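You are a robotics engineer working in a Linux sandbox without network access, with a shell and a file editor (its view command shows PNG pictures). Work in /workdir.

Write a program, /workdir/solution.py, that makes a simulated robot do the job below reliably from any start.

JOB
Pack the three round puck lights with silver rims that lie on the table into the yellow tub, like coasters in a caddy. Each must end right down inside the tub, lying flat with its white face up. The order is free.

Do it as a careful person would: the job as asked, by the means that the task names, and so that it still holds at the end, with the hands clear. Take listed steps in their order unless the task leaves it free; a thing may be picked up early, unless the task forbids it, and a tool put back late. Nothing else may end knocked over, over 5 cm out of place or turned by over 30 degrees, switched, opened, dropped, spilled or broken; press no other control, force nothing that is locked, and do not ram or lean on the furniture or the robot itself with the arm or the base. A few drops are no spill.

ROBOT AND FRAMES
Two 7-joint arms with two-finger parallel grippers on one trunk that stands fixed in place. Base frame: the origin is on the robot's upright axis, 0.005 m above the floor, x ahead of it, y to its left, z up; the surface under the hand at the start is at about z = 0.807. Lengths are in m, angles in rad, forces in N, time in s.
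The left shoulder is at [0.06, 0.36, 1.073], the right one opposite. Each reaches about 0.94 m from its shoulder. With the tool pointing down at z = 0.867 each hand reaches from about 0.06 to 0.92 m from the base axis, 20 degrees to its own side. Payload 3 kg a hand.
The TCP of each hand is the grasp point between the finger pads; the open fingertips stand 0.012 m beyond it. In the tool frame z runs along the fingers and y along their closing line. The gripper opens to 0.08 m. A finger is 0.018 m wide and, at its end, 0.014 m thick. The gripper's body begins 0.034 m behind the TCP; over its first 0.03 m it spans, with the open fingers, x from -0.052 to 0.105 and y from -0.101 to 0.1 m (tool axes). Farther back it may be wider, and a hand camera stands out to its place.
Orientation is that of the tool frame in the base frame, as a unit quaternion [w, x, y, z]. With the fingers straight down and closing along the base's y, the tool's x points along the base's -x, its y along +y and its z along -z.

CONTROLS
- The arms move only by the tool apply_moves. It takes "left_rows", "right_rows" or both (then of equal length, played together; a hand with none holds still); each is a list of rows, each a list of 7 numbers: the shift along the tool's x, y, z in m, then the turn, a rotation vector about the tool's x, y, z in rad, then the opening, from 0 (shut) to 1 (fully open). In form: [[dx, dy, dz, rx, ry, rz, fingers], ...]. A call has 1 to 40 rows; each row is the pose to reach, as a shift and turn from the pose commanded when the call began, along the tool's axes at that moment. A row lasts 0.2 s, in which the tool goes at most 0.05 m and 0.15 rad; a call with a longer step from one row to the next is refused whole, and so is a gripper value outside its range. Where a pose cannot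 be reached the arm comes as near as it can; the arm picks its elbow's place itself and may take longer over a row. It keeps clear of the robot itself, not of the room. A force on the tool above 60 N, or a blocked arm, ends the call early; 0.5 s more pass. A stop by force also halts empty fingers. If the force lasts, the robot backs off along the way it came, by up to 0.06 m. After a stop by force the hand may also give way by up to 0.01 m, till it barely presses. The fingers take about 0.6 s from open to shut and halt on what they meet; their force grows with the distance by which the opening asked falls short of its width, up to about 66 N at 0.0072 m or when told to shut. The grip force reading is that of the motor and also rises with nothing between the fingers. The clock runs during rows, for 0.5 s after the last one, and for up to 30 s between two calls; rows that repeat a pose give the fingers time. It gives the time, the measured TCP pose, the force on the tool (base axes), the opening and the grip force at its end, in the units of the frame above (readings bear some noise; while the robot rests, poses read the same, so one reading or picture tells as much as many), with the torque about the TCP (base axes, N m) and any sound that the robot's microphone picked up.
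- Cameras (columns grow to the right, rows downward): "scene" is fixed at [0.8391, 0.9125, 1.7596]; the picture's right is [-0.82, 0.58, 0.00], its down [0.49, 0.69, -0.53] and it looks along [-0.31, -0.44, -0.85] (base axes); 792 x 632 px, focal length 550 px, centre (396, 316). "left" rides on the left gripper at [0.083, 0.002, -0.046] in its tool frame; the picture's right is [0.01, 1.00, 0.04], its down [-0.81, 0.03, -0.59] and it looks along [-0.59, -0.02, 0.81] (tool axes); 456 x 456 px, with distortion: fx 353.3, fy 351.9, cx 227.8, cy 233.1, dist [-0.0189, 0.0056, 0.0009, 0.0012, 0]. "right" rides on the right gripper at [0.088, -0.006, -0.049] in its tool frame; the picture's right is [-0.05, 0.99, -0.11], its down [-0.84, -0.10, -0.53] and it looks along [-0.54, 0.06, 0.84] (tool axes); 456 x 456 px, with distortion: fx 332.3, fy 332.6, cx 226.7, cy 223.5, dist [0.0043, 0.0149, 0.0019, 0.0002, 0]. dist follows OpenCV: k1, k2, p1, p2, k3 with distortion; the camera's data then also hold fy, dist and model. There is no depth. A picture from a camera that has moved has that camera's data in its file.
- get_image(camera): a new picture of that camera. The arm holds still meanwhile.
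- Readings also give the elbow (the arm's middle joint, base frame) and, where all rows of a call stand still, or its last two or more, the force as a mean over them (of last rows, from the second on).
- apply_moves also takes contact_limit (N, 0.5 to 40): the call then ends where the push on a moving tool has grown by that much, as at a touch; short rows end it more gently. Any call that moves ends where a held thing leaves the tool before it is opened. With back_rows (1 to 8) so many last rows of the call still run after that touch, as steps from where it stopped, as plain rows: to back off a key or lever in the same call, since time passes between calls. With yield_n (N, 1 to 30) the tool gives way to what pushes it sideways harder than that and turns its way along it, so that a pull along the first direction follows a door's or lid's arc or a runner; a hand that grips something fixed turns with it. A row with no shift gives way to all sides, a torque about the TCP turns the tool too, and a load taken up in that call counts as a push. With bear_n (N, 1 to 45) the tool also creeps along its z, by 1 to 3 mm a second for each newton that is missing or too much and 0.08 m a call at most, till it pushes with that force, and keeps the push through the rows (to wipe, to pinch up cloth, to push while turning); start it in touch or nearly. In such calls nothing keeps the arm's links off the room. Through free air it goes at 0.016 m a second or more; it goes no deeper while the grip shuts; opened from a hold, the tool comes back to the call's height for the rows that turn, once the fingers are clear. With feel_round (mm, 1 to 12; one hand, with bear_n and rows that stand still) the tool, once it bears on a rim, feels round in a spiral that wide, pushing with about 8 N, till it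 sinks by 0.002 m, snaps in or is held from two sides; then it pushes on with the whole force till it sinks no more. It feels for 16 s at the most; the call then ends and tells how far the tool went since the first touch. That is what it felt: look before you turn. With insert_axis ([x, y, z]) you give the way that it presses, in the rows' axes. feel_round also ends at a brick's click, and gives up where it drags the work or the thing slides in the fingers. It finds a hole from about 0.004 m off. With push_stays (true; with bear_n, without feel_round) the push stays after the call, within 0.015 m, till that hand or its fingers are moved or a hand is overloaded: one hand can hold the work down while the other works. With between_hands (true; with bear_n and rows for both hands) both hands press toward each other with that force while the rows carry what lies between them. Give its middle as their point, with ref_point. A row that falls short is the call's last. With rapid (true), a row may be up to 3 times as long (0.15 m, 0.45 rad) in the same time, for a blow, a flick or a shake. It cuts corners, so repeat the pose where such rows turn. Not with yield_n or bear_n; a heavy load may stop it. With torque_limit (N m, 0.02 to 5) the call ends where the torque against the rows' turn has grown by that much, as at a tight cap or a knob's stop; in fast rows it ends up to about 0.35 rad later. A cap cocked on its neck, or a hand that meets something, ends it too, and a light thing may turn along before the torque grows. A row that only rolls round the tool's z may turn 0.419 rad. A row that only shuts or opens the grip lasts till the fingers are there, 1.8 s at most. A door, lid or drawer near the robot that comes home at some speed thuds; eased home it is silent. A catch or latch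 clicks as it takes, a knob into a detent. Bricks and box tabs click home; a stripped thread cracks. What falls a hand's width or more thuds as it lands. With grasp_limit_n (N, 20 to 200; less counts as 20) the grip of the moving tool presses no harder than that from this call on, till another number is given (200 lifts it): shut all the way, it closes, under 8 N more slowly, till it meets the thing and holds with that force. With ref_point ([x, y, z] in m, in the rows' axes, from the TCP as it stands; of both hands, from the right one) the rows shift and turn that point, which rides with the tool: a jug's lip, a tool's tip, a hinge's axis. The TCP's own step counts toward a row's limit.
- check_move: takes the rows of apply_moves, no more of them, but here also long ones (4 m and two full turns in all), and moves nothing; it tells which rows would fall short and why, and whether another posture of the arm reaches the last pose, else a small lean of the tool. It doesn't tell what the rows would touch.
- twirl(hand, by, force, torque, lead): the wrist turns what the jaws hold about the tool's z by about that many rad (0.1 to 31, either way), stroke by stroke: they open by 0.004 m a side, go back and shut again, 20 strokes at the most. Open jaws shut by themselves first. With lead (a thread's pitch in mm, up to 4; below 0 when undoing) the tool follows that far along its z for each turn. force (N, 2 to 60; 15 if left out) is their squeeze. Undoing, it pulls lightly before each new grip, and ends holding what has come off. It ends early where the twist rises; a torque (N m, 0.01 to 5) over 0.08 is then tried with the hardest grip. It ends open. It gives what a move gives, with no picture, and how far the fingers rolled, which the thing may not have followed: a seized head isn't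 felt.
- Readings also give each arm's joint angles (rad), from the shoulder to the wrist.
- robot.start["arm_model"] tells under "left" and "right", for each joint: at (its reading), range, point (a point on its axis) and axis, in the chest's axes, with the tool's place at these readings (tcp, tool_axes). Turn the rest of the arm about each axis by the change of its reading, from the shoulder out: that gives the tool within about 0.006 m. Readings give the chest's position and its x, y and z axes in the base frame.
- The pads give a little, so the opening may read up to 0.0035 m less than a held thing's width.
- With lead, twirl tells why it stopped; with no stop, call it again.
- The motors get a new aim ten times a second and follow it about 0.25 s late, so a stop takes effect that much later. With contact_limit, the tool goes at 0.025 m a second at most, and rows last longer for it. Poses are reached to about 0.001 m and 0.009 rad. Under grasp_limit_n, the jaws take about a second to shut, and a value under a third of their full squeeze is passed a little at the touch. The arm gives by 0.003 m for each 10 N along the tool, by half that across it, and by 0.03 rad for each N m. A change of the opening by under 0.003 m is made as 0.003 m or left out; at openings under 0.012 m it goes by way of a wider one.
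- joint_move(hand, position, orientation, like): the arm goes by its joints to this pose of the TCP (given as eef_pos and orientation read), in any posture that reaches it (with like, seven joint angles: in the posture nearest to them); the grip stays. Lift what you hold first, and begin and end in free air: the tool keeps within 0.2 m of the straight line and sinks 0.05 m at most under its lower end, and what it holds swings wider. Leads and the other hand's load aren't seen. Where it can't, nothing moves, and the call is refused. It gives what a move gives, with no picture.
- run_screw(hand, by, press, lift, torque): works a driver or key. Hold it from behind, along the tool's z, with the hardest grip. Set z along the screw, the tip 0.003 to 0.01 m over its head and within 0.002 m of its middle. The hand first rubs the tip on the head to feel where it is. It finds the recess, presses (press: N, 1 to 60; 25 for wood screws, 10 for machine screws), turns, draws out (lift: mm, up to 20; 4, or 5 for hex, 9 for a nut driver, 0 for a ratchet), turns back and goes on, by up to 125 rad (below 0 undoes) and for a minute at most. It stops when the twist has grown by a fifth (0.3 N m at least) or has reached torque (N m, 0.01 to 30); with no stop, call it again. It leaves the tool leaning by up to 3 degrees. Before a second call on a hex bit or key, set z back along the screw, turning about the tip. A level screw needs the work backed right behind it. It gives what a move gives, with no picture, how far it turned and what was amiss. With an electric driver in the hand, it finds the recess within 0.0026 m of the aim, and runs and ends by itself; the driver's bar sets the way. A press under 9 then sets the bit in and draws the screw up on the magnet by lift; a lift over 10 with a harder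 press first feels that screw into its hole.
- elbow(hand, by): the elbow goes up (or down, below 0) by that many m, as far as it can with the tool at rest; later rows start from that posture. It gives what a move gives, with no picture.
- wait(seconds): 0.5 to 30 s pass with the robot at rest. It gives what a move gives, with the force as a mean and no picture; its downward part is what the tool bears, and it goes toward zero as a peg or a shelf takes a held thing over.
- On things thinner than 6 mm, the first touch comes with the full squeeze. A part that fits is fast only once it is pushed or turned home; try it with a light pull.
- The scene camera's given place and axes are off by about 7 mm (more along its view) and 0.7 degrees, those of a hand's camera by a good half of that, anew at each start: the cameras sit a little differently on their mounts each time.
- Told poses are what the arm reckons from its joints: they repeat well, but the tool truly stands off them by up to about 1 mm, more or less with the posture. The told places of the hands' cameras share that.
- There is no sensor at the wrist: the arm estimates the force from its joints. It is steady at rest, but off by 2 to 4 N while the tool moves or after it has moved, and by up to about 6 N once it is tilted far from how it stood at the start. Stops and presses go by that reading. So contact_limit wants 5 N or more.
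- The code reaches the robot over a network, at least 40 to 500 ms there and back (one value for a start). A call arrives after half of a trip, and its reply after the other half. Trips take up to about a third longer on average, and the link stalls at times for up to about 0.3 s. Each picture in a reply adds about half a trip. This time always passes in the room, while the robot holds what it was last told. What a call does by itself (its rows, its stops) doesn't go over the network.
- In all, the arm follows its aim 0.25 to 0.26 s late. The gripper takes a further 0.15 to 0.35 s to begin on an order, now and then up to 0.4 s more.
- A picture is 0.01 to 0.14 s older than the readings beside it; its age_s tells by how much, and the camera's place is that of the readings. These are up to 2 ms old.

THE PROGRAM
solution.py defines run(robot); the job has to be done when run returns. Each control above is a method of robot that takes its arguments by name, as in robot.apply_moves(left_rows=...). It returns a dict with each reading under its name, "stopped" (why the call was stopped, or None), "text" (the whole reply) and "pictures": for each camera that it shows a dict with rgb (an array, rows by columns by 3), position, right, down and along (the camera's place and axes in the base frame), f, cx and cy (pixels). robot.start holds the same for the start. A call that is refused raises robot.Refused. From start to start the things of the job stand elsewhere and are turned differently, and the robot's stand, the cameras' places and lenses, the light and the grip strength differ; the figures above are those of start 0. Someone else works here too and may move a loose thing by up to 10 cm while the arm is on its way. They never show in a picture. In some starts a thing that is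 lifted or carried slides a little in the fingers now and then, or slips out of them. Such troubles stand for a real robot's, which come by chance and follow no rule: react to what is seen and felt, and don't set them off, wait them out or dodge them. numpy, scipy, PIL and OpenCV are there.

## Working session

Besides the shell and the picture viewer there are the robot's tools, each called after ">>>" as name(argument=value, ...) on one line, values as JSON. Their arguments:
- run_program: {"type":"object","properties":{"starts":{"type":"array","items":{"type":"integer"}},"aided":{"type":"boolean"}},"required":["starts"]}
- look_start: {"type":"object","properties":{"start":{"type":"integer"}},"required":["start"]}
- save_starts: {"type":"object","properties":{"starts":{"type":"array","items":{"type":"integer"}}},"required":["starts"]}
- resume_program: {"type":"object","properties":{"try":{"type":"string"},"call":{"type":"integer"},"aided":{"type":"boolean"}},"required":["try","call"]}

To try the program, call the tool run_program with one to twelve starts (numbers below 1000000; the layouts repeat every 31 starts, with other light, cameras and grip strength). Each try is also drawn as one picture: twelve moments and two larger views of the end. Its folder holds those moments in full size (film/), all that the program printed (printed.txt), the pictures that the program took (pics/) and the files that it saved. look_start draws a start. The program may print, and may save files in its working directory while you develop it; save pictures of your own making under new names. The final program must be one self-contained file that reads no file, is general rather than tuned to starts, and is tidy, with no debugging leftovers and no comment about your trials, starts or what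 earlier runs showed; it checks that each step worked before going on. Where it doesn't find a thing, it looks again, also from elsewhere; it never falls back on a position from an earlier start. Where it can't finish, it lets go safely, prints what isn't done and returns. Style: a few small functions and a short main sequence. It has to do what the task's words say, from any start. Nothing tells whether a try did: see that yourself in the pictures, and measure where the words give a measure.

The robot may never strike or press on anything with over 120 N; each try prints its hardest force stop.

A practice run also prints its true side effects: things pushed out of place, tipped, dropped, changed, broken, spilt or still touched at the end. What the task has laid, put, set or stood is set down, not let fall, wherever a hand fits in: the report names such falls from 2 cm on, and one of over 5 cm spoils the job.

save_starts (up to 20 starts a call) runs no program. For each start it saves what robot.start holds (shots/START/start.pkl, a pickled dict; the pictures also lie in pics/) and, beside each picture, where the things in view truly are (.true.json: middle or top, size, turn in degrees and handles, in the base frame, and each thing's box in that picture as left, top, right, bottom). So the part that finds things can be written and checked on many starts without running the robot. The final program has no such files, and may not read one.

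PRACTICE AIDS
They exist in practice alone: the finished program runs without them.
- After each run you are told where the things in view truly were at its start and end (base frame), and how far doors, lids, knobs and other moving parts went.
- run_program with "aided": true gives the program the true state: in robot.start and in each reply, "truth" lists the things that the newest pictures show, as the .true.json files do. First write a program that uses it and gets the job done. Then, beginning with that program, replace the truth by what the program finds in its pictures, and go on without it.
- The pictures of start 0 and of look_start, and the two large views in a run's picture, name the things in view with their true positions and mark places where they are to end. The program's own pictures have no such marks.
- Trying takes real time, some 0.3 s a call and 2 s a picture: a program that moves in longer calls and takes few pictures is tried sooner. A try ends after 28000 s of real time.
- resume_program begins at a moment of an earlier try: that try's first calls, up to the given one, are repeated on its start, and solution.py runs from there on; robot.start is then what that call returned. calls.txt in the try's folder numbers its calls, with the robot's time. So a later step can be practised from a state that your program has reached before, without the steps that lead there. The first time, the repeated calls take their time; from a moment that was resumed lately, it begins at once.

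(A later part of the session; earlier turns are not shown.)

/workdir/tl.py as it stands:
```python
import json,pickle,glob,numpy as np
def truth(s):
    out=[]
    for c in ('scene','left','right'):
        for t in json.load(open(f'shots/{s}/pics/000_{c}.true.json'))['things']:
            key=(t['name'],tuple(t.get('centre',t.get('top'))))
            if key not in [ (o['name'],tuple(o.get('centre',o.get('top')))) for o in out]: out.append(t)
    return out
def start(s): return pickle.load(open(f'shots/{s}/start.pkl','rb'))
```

View /workdir/v/g0.png

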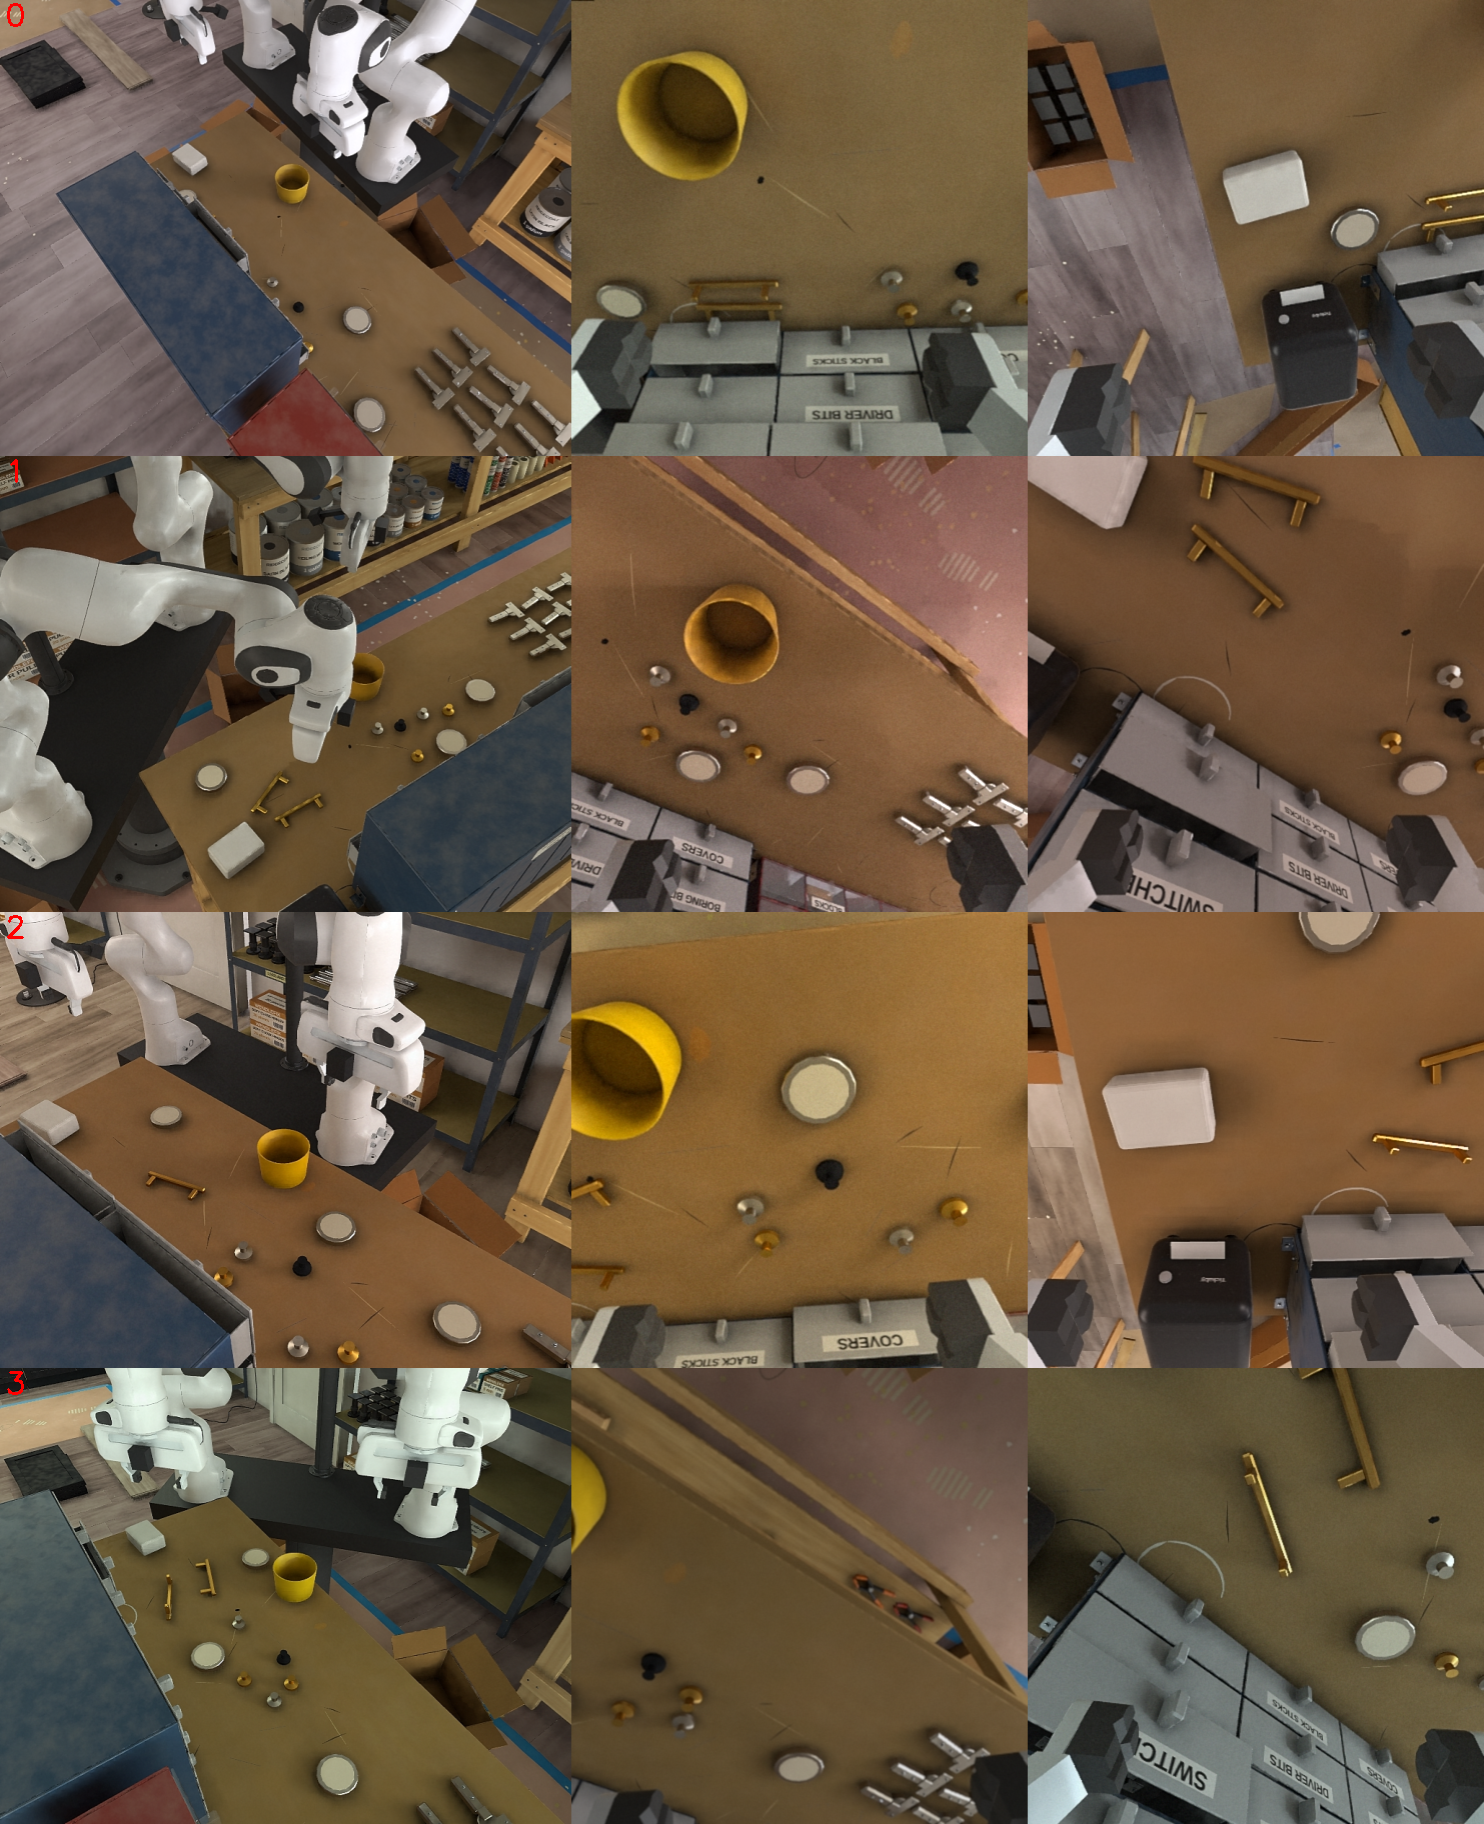

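View /workdir/v/g4.png

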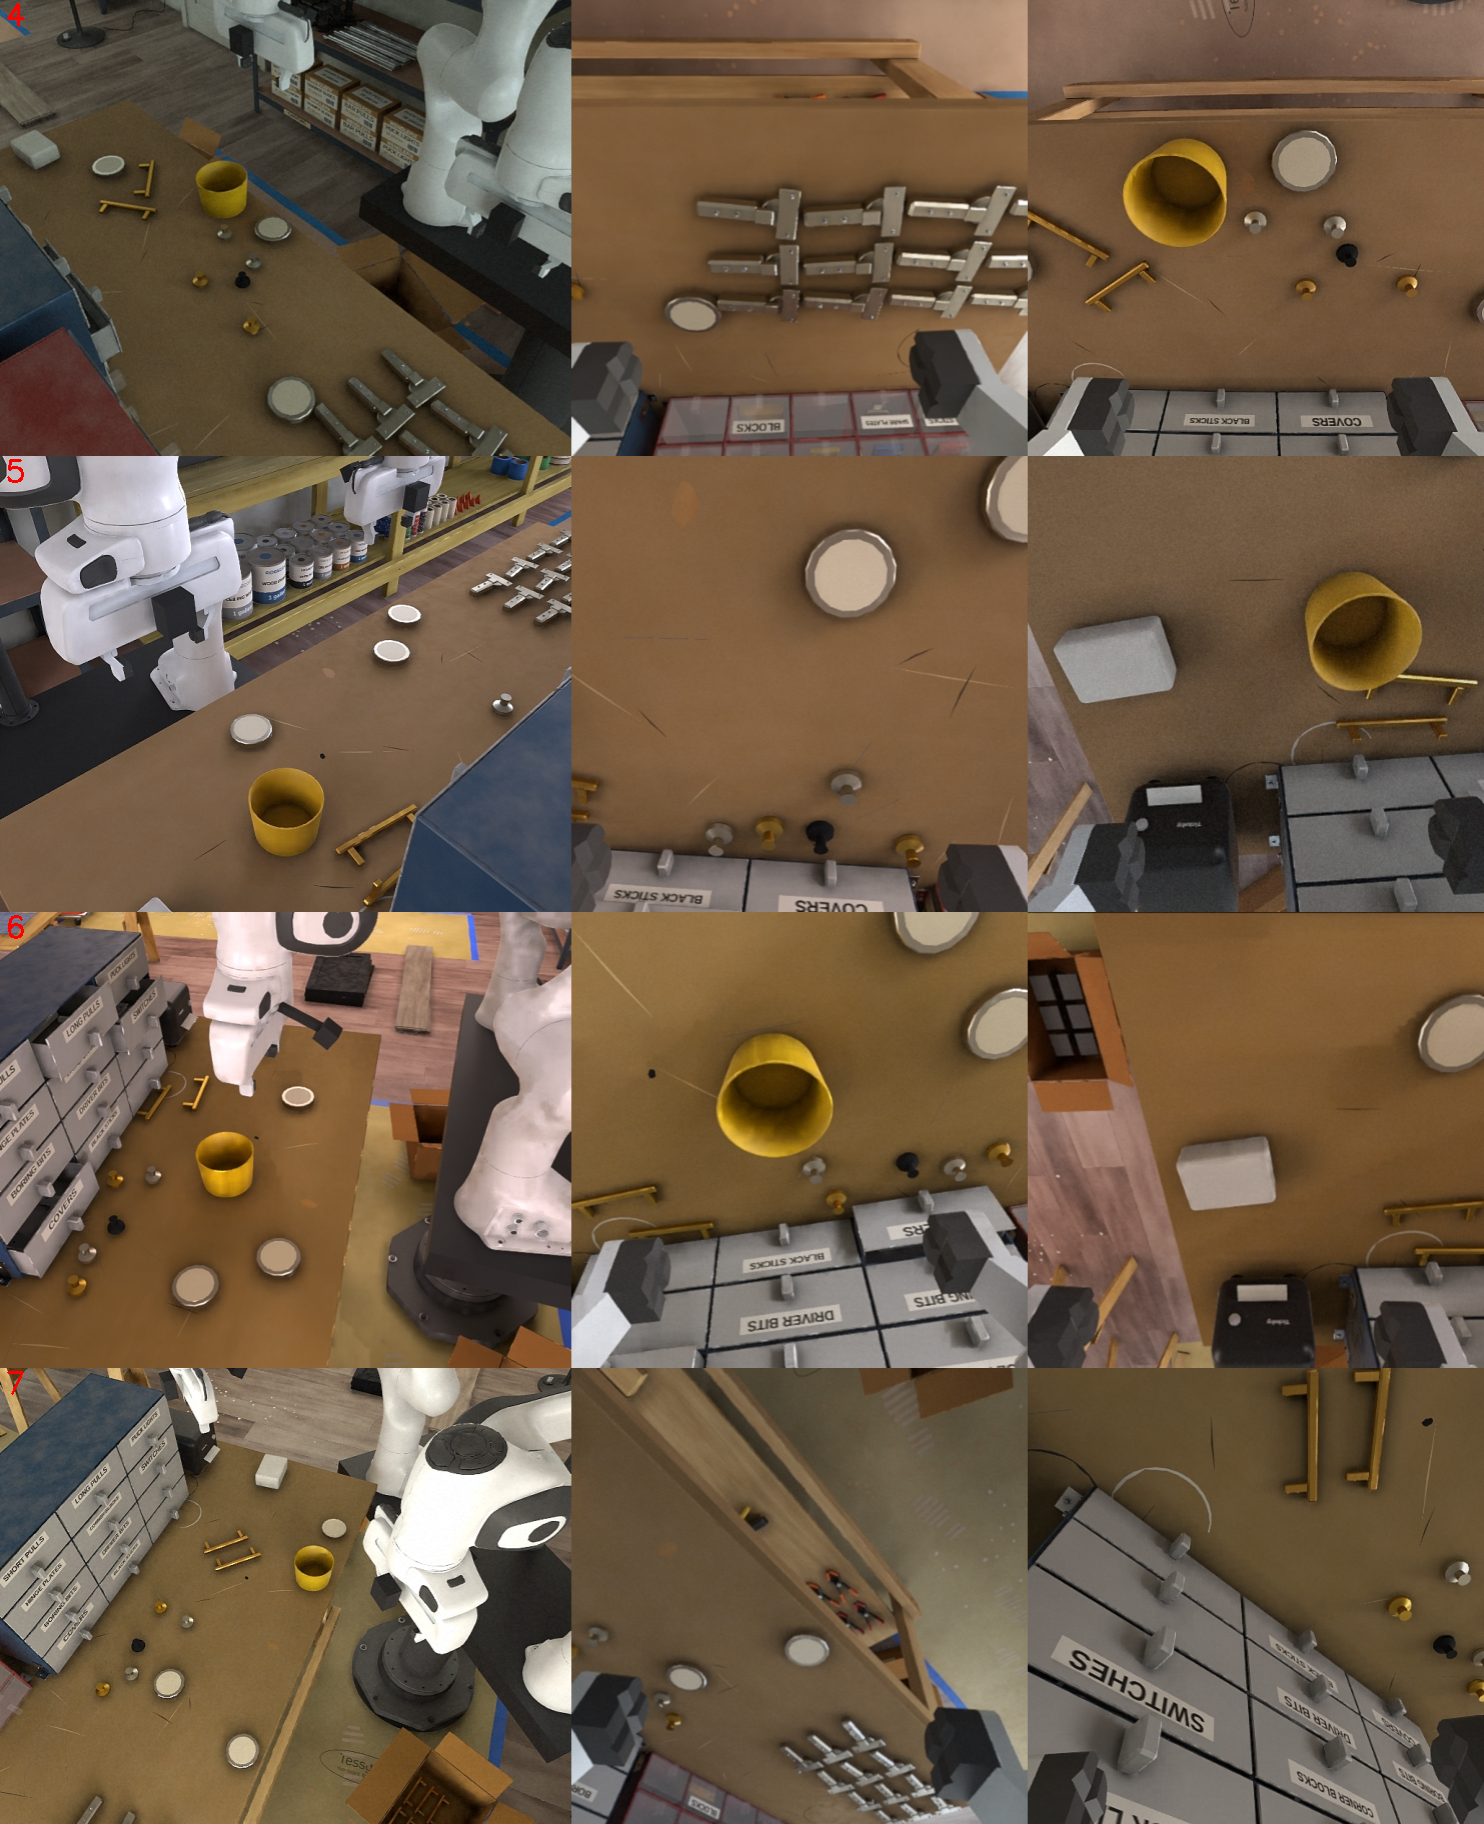

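```bash
cd /workdir; python3 - <<'E'
from tl import *
import cv2
for g,rg in enumerate([range(8,20),range(19,31)]):
    ims=[]
    for s in rg:
        sc=start(s)['pictures']['scene']['rgb']
        sc=cv2.resize(sc,(594,474),interpolation=cv2.INTER_AREA); cv2.putText(sc,str(s),(5,25),0,1,(255,0,0),2); ims.append(sc)
    cv2.imwrite(f'v/s{g}.png',np.vstack([np.hstack(ims[i:i+3]) for i in range(0,12,3)])[...,::-1])
E
```

```text
(no output)
```

View /workdir/v/s0.png

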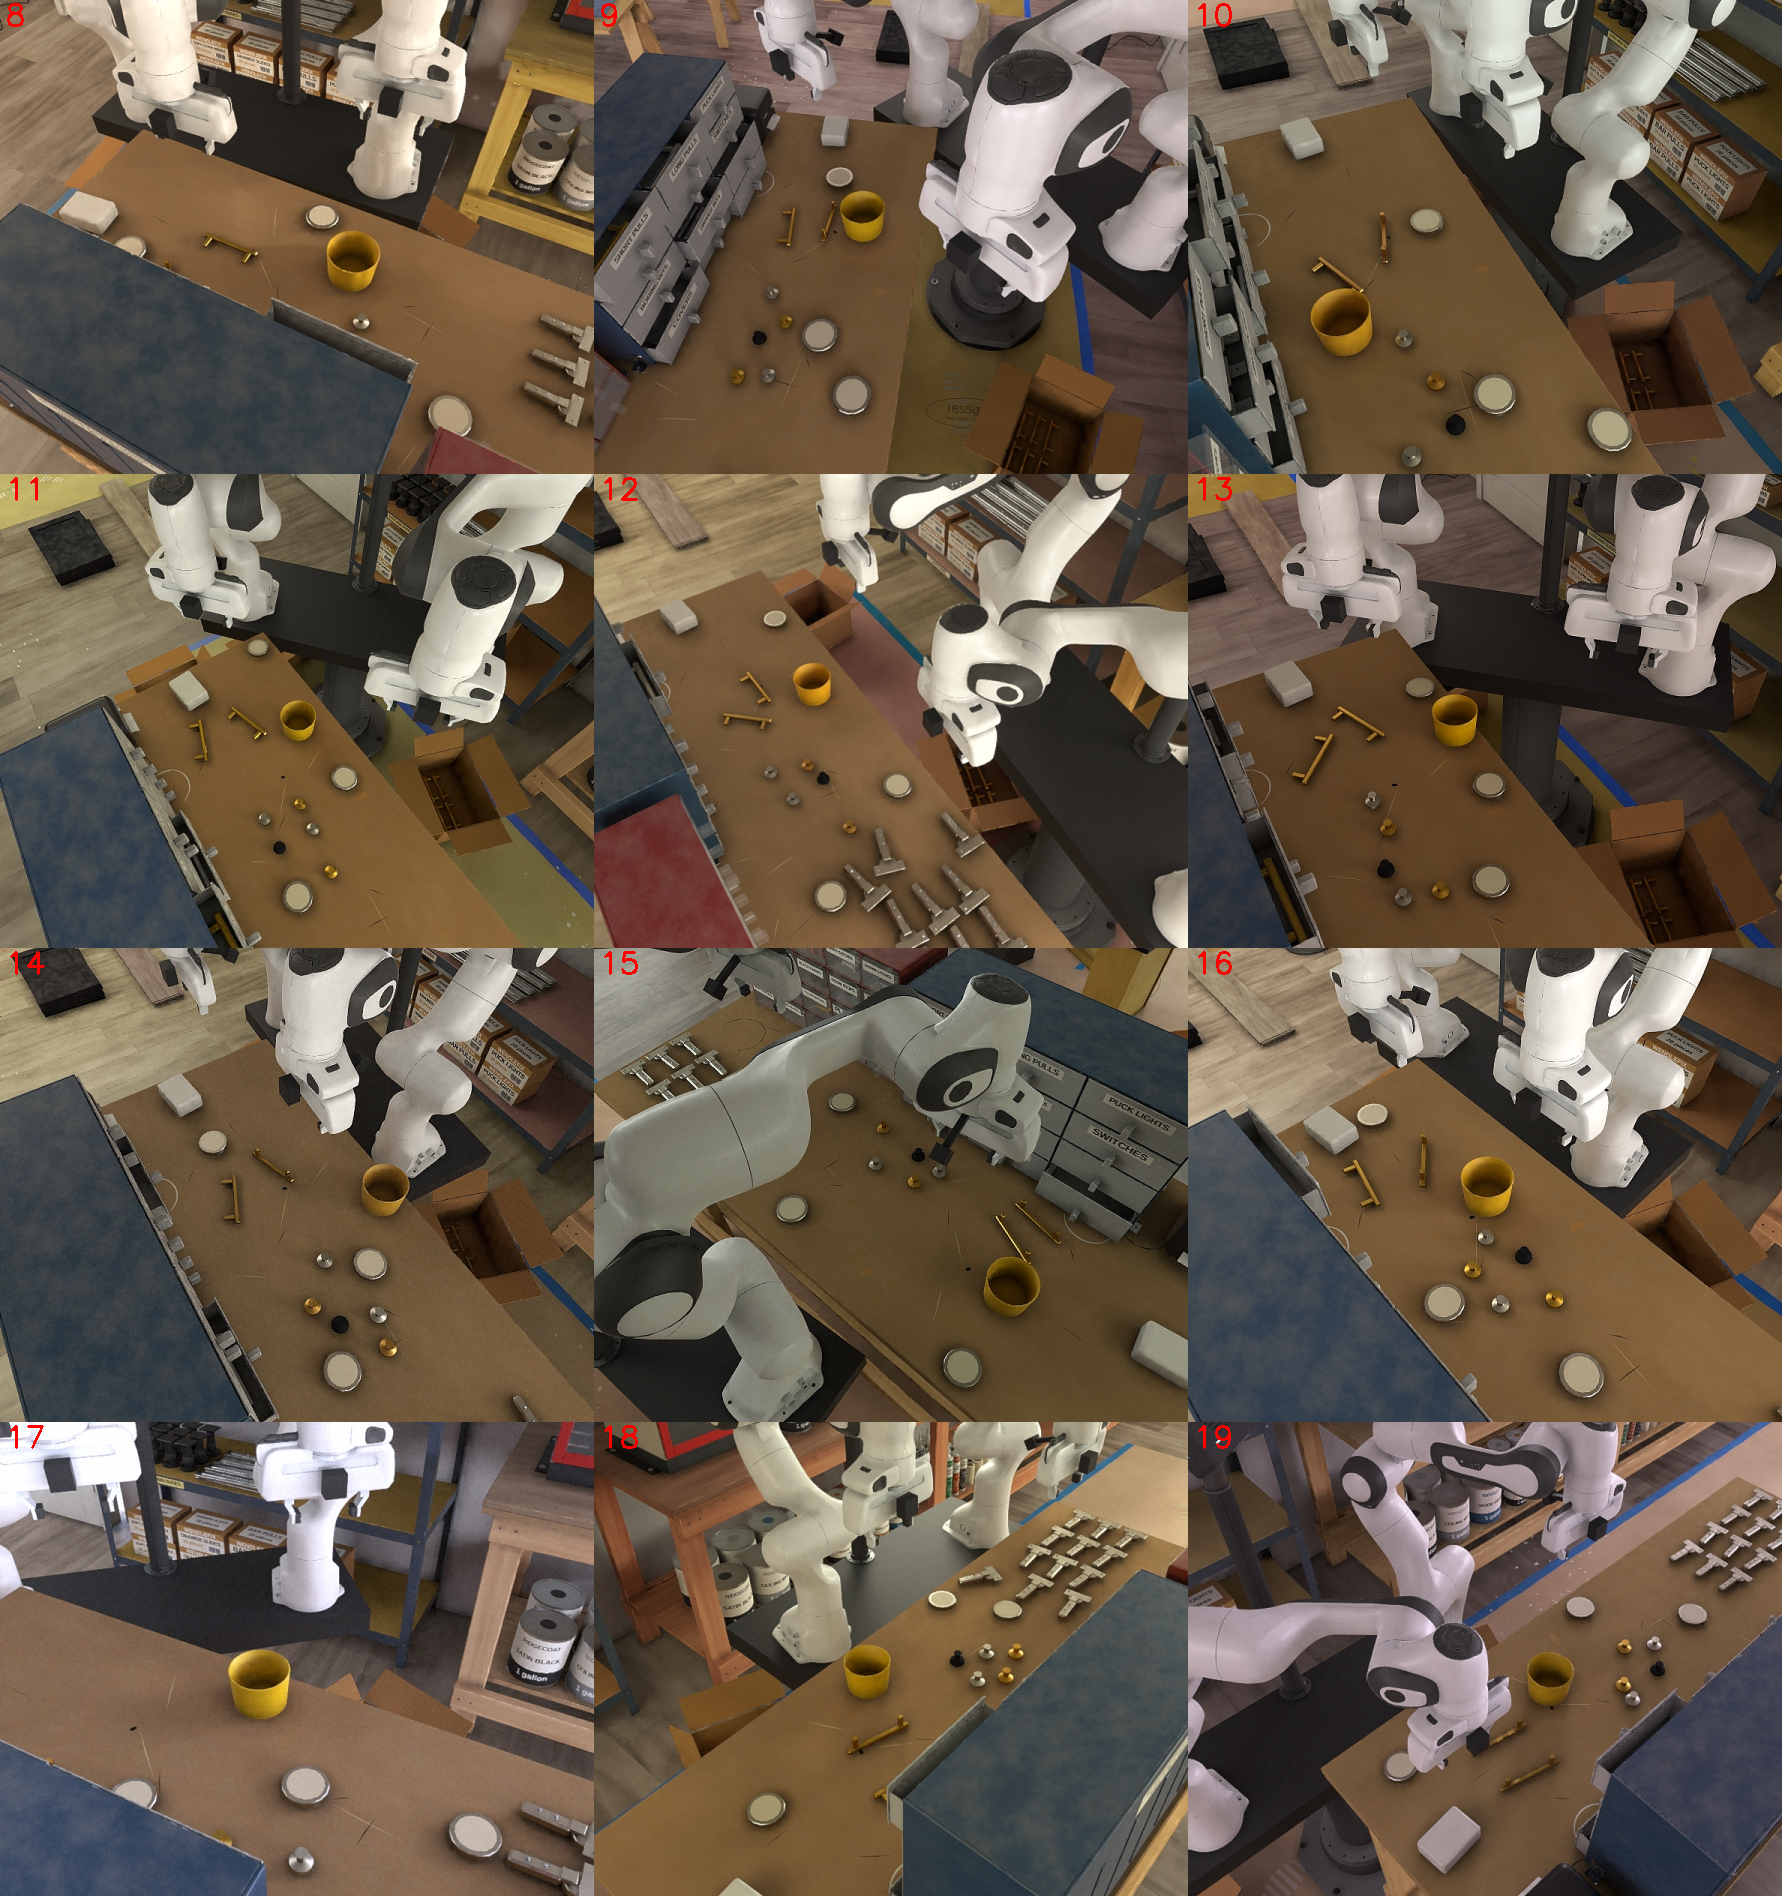

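View /workdir/v/s1.png

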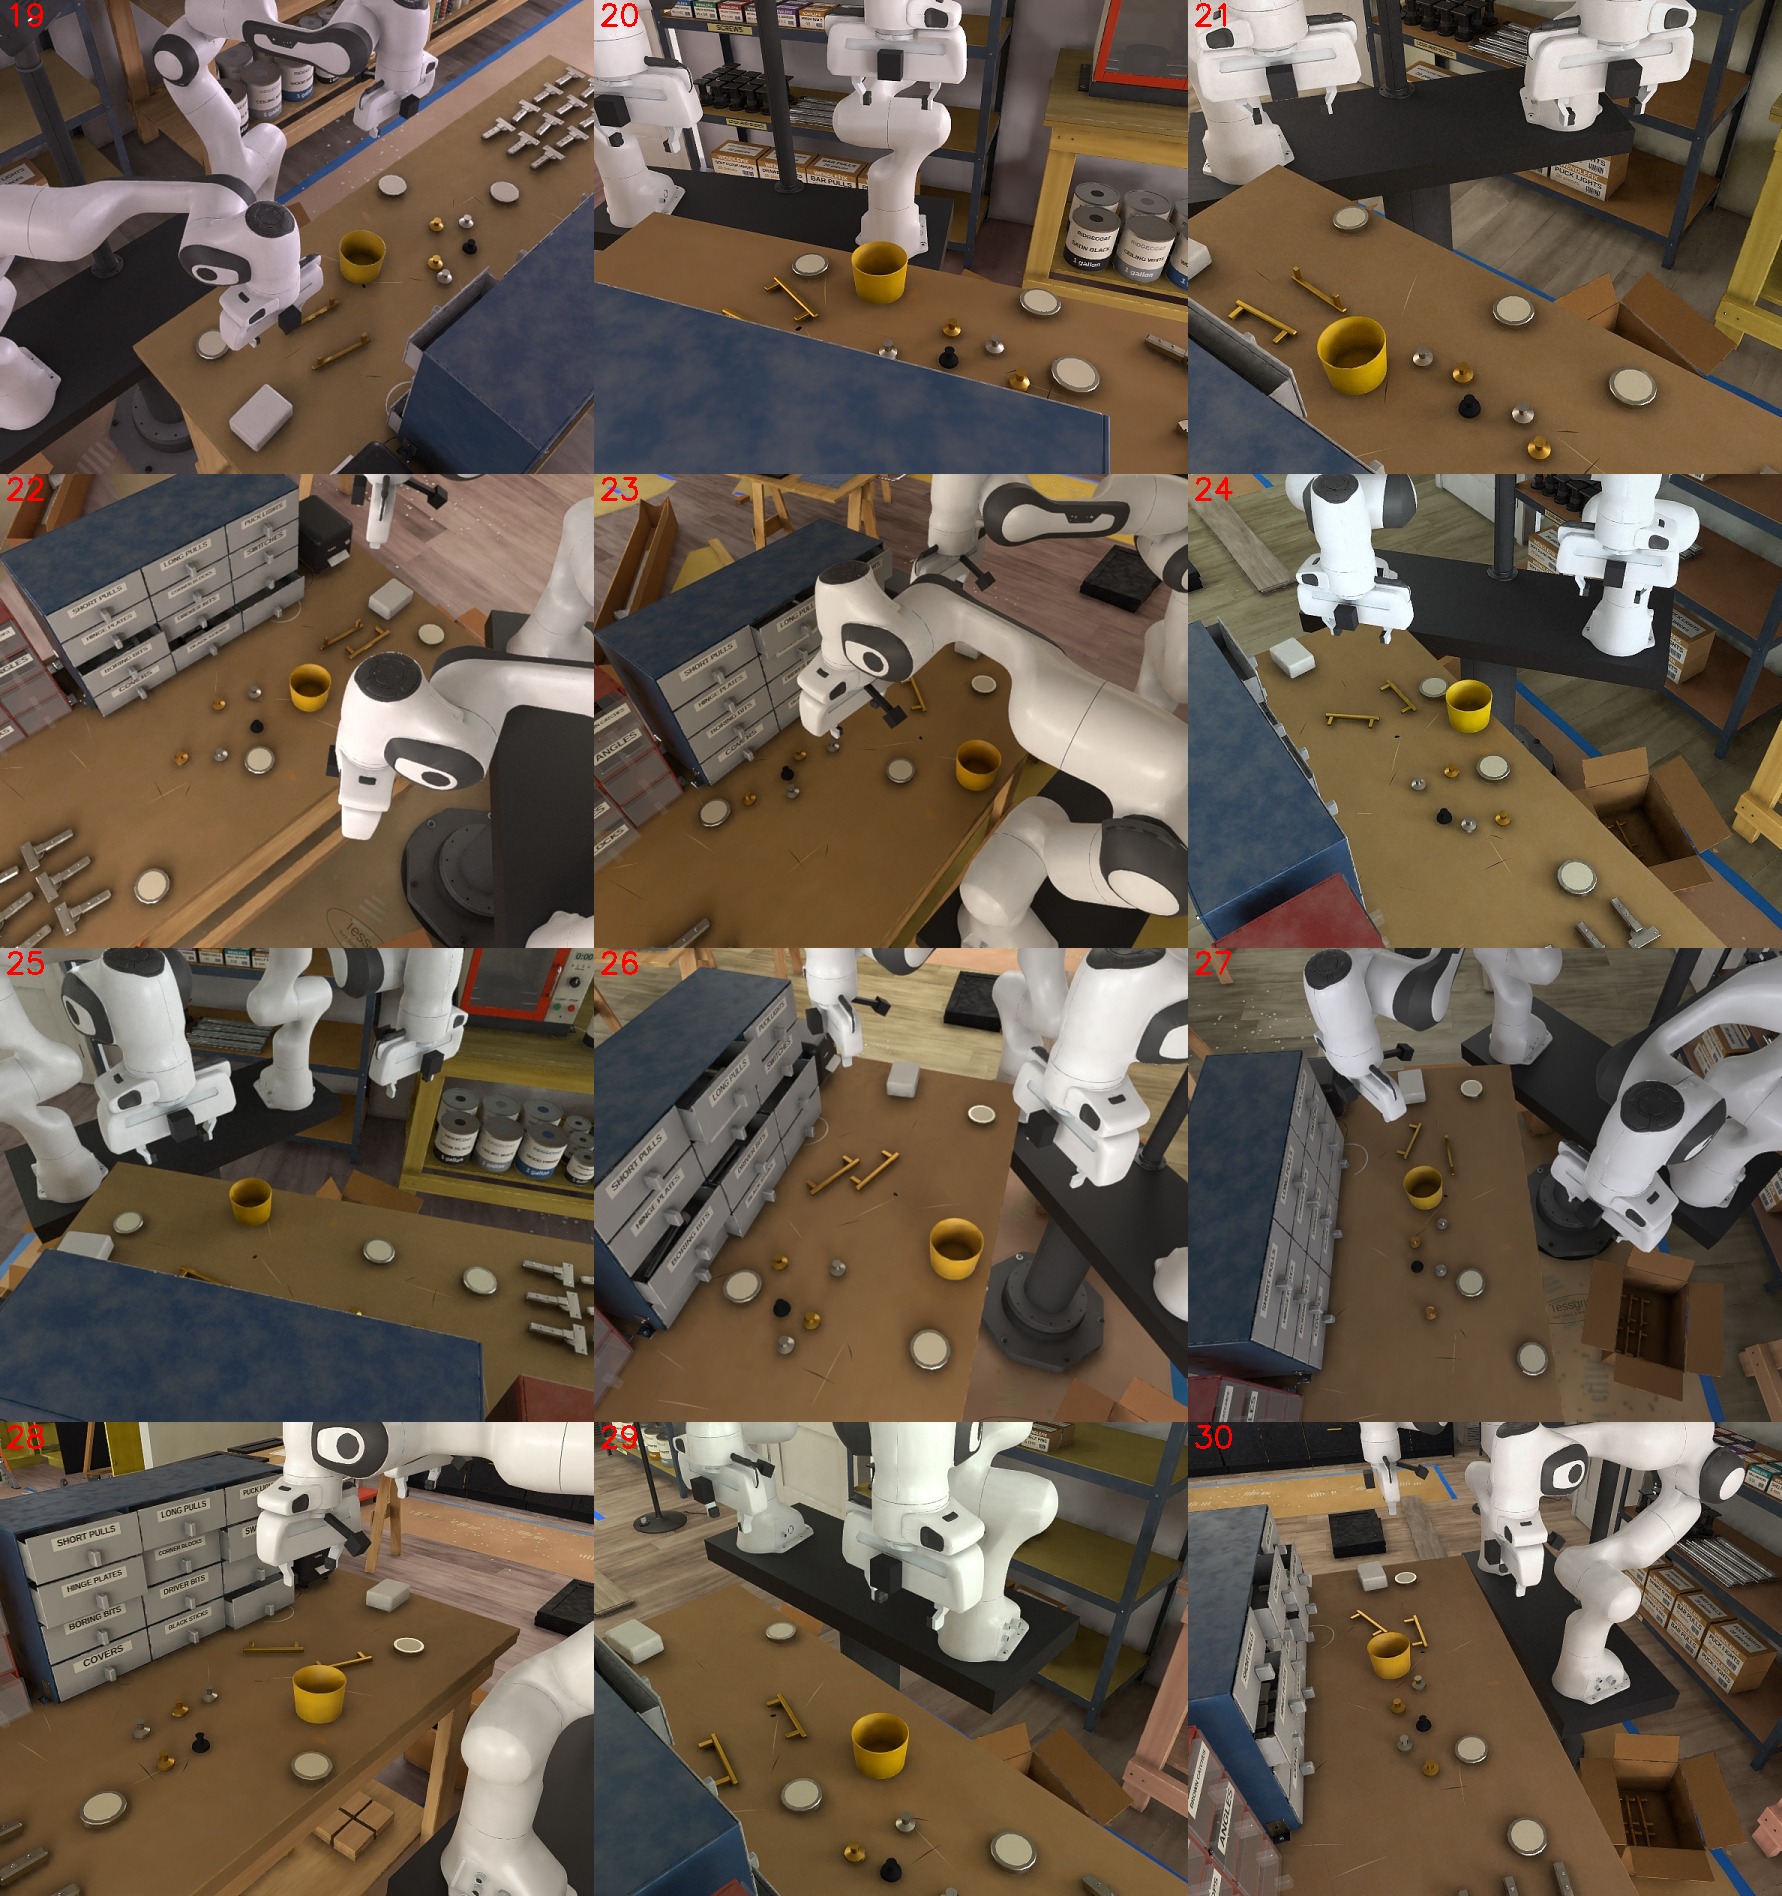

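```bash
cd /workdir; cat > solution.py <<'E'
import numpy as np
from scipy.spatial.transform import Rotation as Rot

def down(yaw=0., tilt=0.):
    return Rot.from_euler('z', yaw) * Rot.from_quat([0,1,0,0]) * Rot.from_euler('y', tilt)

class Arm:
    def __init__(s, robot, side):
        s.r=robot; s.side=side; s.last=robot.start; s.g=1.
    def pose(s):
        q=s.last[s.side+'_orientation']
        return np.array(s.last[s.side+'_eef_pos']), Rot.from_quat([*q[1:],q[0]])
    def go(s,p=None,R=None,g=None,step=.04,hold=0,**kw):
        p0,R0=s.pose()
        d=np.zeros(3) if p is None else R0.inv().apply(np.array(p)-p0)
        w=np.zeros(3) if R is None else (R0.inv()*R).as_rotvec()
        if g is not None: s.g=g
        n=max(1,int(np.ceil(max(np.linalg.norm(d)/step,np.linalg.norm(w)/.14))))
        rows=[[*(d*i/n),*(w*i/n),s.g] for i in range(1,n+1)]
        rows+= [rows[-1]]*hold
        s.last=s.r.apply_moves(**{s.side+'_rows':[[float(x) for x in r] for r in rows]},**kw)
        L=s.last
        print(L['t'],p,L[s.side+'_eef_pos'],L[s.side+'_force'],L[s.side+'_opening'],L[s.side+'_finger_force'],L['stopped'],list(L.get('pictures',{})))
        return L

def run(robot):
    T=robot.start['truth']
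    print(type(T), T if not isinstance(T,list) else T[:2])
    if isinstance(T,dict): T=T['things']
    pucks=[t for t in T if t['name']=='puck light']; tub=[t for t in T if t['name']=='yellow tub'][0]
    z0,zt=tub['foot_top_z']; tc=np.array(tub['centre'][:2])
    a=Arm(robot,'left')
    print(robot.check_move(left_rows=[[-.7,0,0,0,0,0,1]]))
    print(robot.check_move(left_rows=[[-.1,0,0,0,0,0,1]]))
    for k,p in enumerate(pucks):
        c=np.array(p['centre'][:2])
        a.go([*c,z0+.12],down(),1)
        r=robot.get_image(camera='left')
        if k==0: print({k:v for k,v in r.items() if k not in('pictures','truth')})
        a.go([*c,z0+.05],down(),1)
        robot.get_image(camera='left')
        a.go([*c,z0+.016],down(),1,step=.01)
        a.go(g=0)
        if k==0: print(a.last['text'])
        robot.get_image(camera='left')
        a.go([*c,zt+.05],down())
        a.go([*tc,zt+.05],down())
        robot.get_image(camera='left')
        a.go([*tc,zt+.02],down())
        robot.get_image(camera='left')
        a.go([*tc,zt-.03],down(),step=.002,contact_limit=6)
        r=robot.get_image(camera='left'); print([t for t in r['truth'] if t['name'] in('puck light','yellow tub')])
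        robot.get_image(camera='scene')
        a.go(g=(a.last['left_opening']+.005)/.08,hold=3)
        print(a.last['text'])
        a.go([*tc,zt+.06],down())
        r=robot.get_image(camera='left'); print([t for t in r['truth'] if t['name'] in('puck light','yellow tub')])
E
```

```text
(no output)
```

>>> run_program(starts=[6], aided=true)

```text
start 6: the program ran to its end; ended at 56 s after 56 calls; force stops 0; side effects: none; picture: runs/003_start6/film.png
truly, at the start (base frame, m): puck light middle [0.466, 0.259, 0.828], turned -9.0 degrees; spare pot top [0.518, 0.505, 0.825], turned 155.0 degrees; puck light middle [0.381, 0.638, 0.828], turned 51.0 degrees; puck light middle [0.478, 0.719, 0.828], turned -134.0 degrees; yellow tub middle [0.518, 0.505, 0.855], turned 155.0 degrees; foam packing block middle [0.619, 0.061, 0.84]; cabinet knob middle [0.642, 0.544, 0.834], turned -88.0 degrees; bar pull middle [0.796, 0.508, 1.055], turned -83.0 degrees; long pulls drawer middle [0.792, 0.507, 1.068], slid to 0.025 (shut 0.0, open 0.133); cabinet knob middle [0.646, 0.658, 0.834], turned -39.0 degrees; cabinet knob middle [0.7, 0.572, 0.834], turned -119.0 degrees; label printer power button middle [0.788, 0.073, 0.899], slid to -0.0 (shut 0.0, open 0.002); corner blocks drawer middle [0.817, 0.509, 0.995], slid to 0.0 (shut 0.0, open 0.133); cabinet knob middle [0.658, 0.718, 0.834], turned -72.0 degrees; bar pull middle [0.839, 0.513, 1.055], turned -83.0 degrees; spare light switch middle [0.775, 0.321, 0.989], turned -85.0 degrees
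truly, at the end (base frame, m): puck light middle [0.522, 0.507, 0.832], turned -9.0 degrees; spare pot top [0.521, 0.504, 0.825], turned 154.0 degrees; puck light middle [0.517, 0.5, 0.844], turned 51.0 degrees; puck light middle [0.527, 0.505, 0.856], turned -133.0 degrees; yellow tub middle [0.521, 0.504, 0.855], turned 154.0 degrees; cabinet knob middle [0.642, 0.544, 0.834], turned -88.0 degrees; cabinet knob middle [0.7, 0.572, 0.834], turned -119.0 degrees; cabinet knob middle [0.646, 0.658, 0.834], turned -39.0 degrees; cabinet knob middle [0.658, 0.718, 0.834], turned -72.0 degrees; bar pull middle [0.675, 0.301, 0.826], turned -80.0 degrees; bar pull middle [0.796, 0.508, 1.055], turned -83.0 degrees; bar pull middle [0.745, 0.353, 0.826], turned -86.0 degrees; foam packing block middle [0.619, 0.061, 0.84]; long pulls drawer middle [0.792, 0.507, 1.068], slid to 0.025 (shut 0.0, open 0.133); driver bits drawer middle [0.817, 0.509, 0.922], slid to 0.0 (shut 0.0, open 0.133); long driver bit middle [0.815, 0.509, 0.907], turned -86.0 degrees
truly, parts that move: long pulls drawer slides from 0 (shut) to 133 (open) mm: 25 at the start, 25 to 25 on the way, 25 at the end; label printer power button slides from 0 (shut) to 2 (open) mm: -0 at the start, -0 to -0 on the way, -0 at the end; corner blocks drawer slides from 0 (shut) to 133 (open) mm: 0 at the start, 0 to 0 on the way, 0 at the end; switches drawer slides from 0 (shut) to 133 (open) mm: 25.1 at the start, 25.1 to 25.1 on the way, 25.1 at the end; blue parts cabinet ninth drawer slides from 0 (shut) to 133 (open) mm: 0 at the start, 0 to 0 on the way, 0 at the end; blue parts cabinet twelfth drawer slides from 0 (shut) to 133 (open) mm: 0 at the start, 0 to 0 on the way, 0 at the end; puck lights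 drawer slides from 0 (shut) to 133 (open) mm: 0 at the start, 0 to 0 on the way, 0 at the end; driver bits drawer slides from 0 (shut) to 133 (open) mm: 0 at the start, 0 to 0 on the way, 0 at the end
086] [-0.1, 2.0, -0.5] 0.0644 21.3 None []
52.2 [np.float64(0.518), np.float64(0.505), 0.859] [0.5186, 0.5048, 0.9017] [-0.6, 2.1, 0.2] 0.0644 21.0 stopped in row 5 (left hand): the force on the tool changed by as much as was asked; the commanded pose now lies on the row's line, as far along as the tool got []
[{'name': 'puck light', 'centre': [0.521, 0.507, 0.832], 'size': [0.067, 0.067, 0.012], 'yaw': -9.0, 'tilt': 0, 'foot_top_z': [0.825, 0.838]}, {'name': 'puck light', 'centre': [0.516, 0.5, 0.844], 'size': [0.067, 0.067, 0.012], 'yaw': 51.0, 'tilt': 0, 'foot_top_z': [0.838, 0.85]}, {'name': 'puck light', 'centre': [0.519, 0.505, 0.892], 'size': [0.067, 0.067, 0.012], 'yaw': -134.0, 'tilt': 0, 'foot_top_z': [0.885, 0.898]}, {'name': 'yellow tub', 'centre': [0.52, 0.504, 0.855], 'size': [0.096, 0.093, 0.067], 'yaw': 154.0, 'tilt': 0, 'foot_top_z': [0.822, 0.889]}]
54.5 None [0.5186, 0.5047, 0.9017] [-0.6, 2.0, 0.3] 0.0693 0.1 None []
t: 54.5
left_eef_pos: [0.5186, 0.5047, 0.9017]
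left_orientation: [0.0, -0.002, 1.0, 0.0]
left_force: [-0.6, 2.0, 0.3]
left_mean force: [-0.56, 2.02, 0.27]
left_wrist_torque: [-0.27, -0.07, -0.03]
left_opening: 0.0693
left_finger_force: 0.1
left_joint angles: [-0.309, 0.087, 0.003, 2.461, -0.002, 0.595, -0.3]
left_elbow: [0.1639, 0.393, 1.3809]
right_eef_pos: [0.4774, 0.0878, 1.0985]
right_orientation: [0.0, 0.001, 1.0, 0.0]
right_force: [0.1, -0.3, -0.2]
right_mean force: [0.17, -0.31, -0.1]
right_wrist_torque: [0.1, -0.02, 0.12]
right_opening: 0.0801
right_finger_force: 0.0
right_joint angles: [0.737, 0.176, 0.091, 1.77, -0.017, 1.196, 0.833]
right_elbow: [0.156, -0.263, 1.3702]
left joints allow a turn about the tool's z of: [3.316, -2.269]
chest position: [-0.0001, -0.0, 1.0729]
chest axes: [[1.0, 0.0, 0.0], [0.0, 1.0, 0.0], [0.0, 0.0, 1.0]]
55.6 [np.float64(0.518), np.float64(0.505), 0.9490000000000001] [0.517, 0.5054, 0.9494] [0.5, -0.8, 0.5] 0.0693 0.1 None []
[{'name': 'puck light', 'centre': [0.522, 0.507, 0.832], 'size': [0.067, 0.067, 0.012], 'yaw': -9.0, 'tilt': 0, 'foot_top_z': [0.825, 0.838]}, {'name': 'puck light', 'centre': [0.517, 0.5, 0.844], 'size': [0.067, 0.067, 0.012], 'yaw': 51.0, 'tilt': 0, 'foot_top_z': [0.838, 0.85]}, {'name': 'puck light', 'centre': [0.527, 0.505, 0.856], 'size': [0.067, 0.067, 0.012], 'yaw': -133.0, 'tilt': 0, 'foot_top_z': [0.85, 0.863]}, {'name': 'yellow tub', 'centre': [0.521, 0.504, 0.855], 'size': [0.096, 0.093, 0.067], 'yaw': 154.0, 'tilt': 0, 'foot_top_z': [0.821, 0.889]}]
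```

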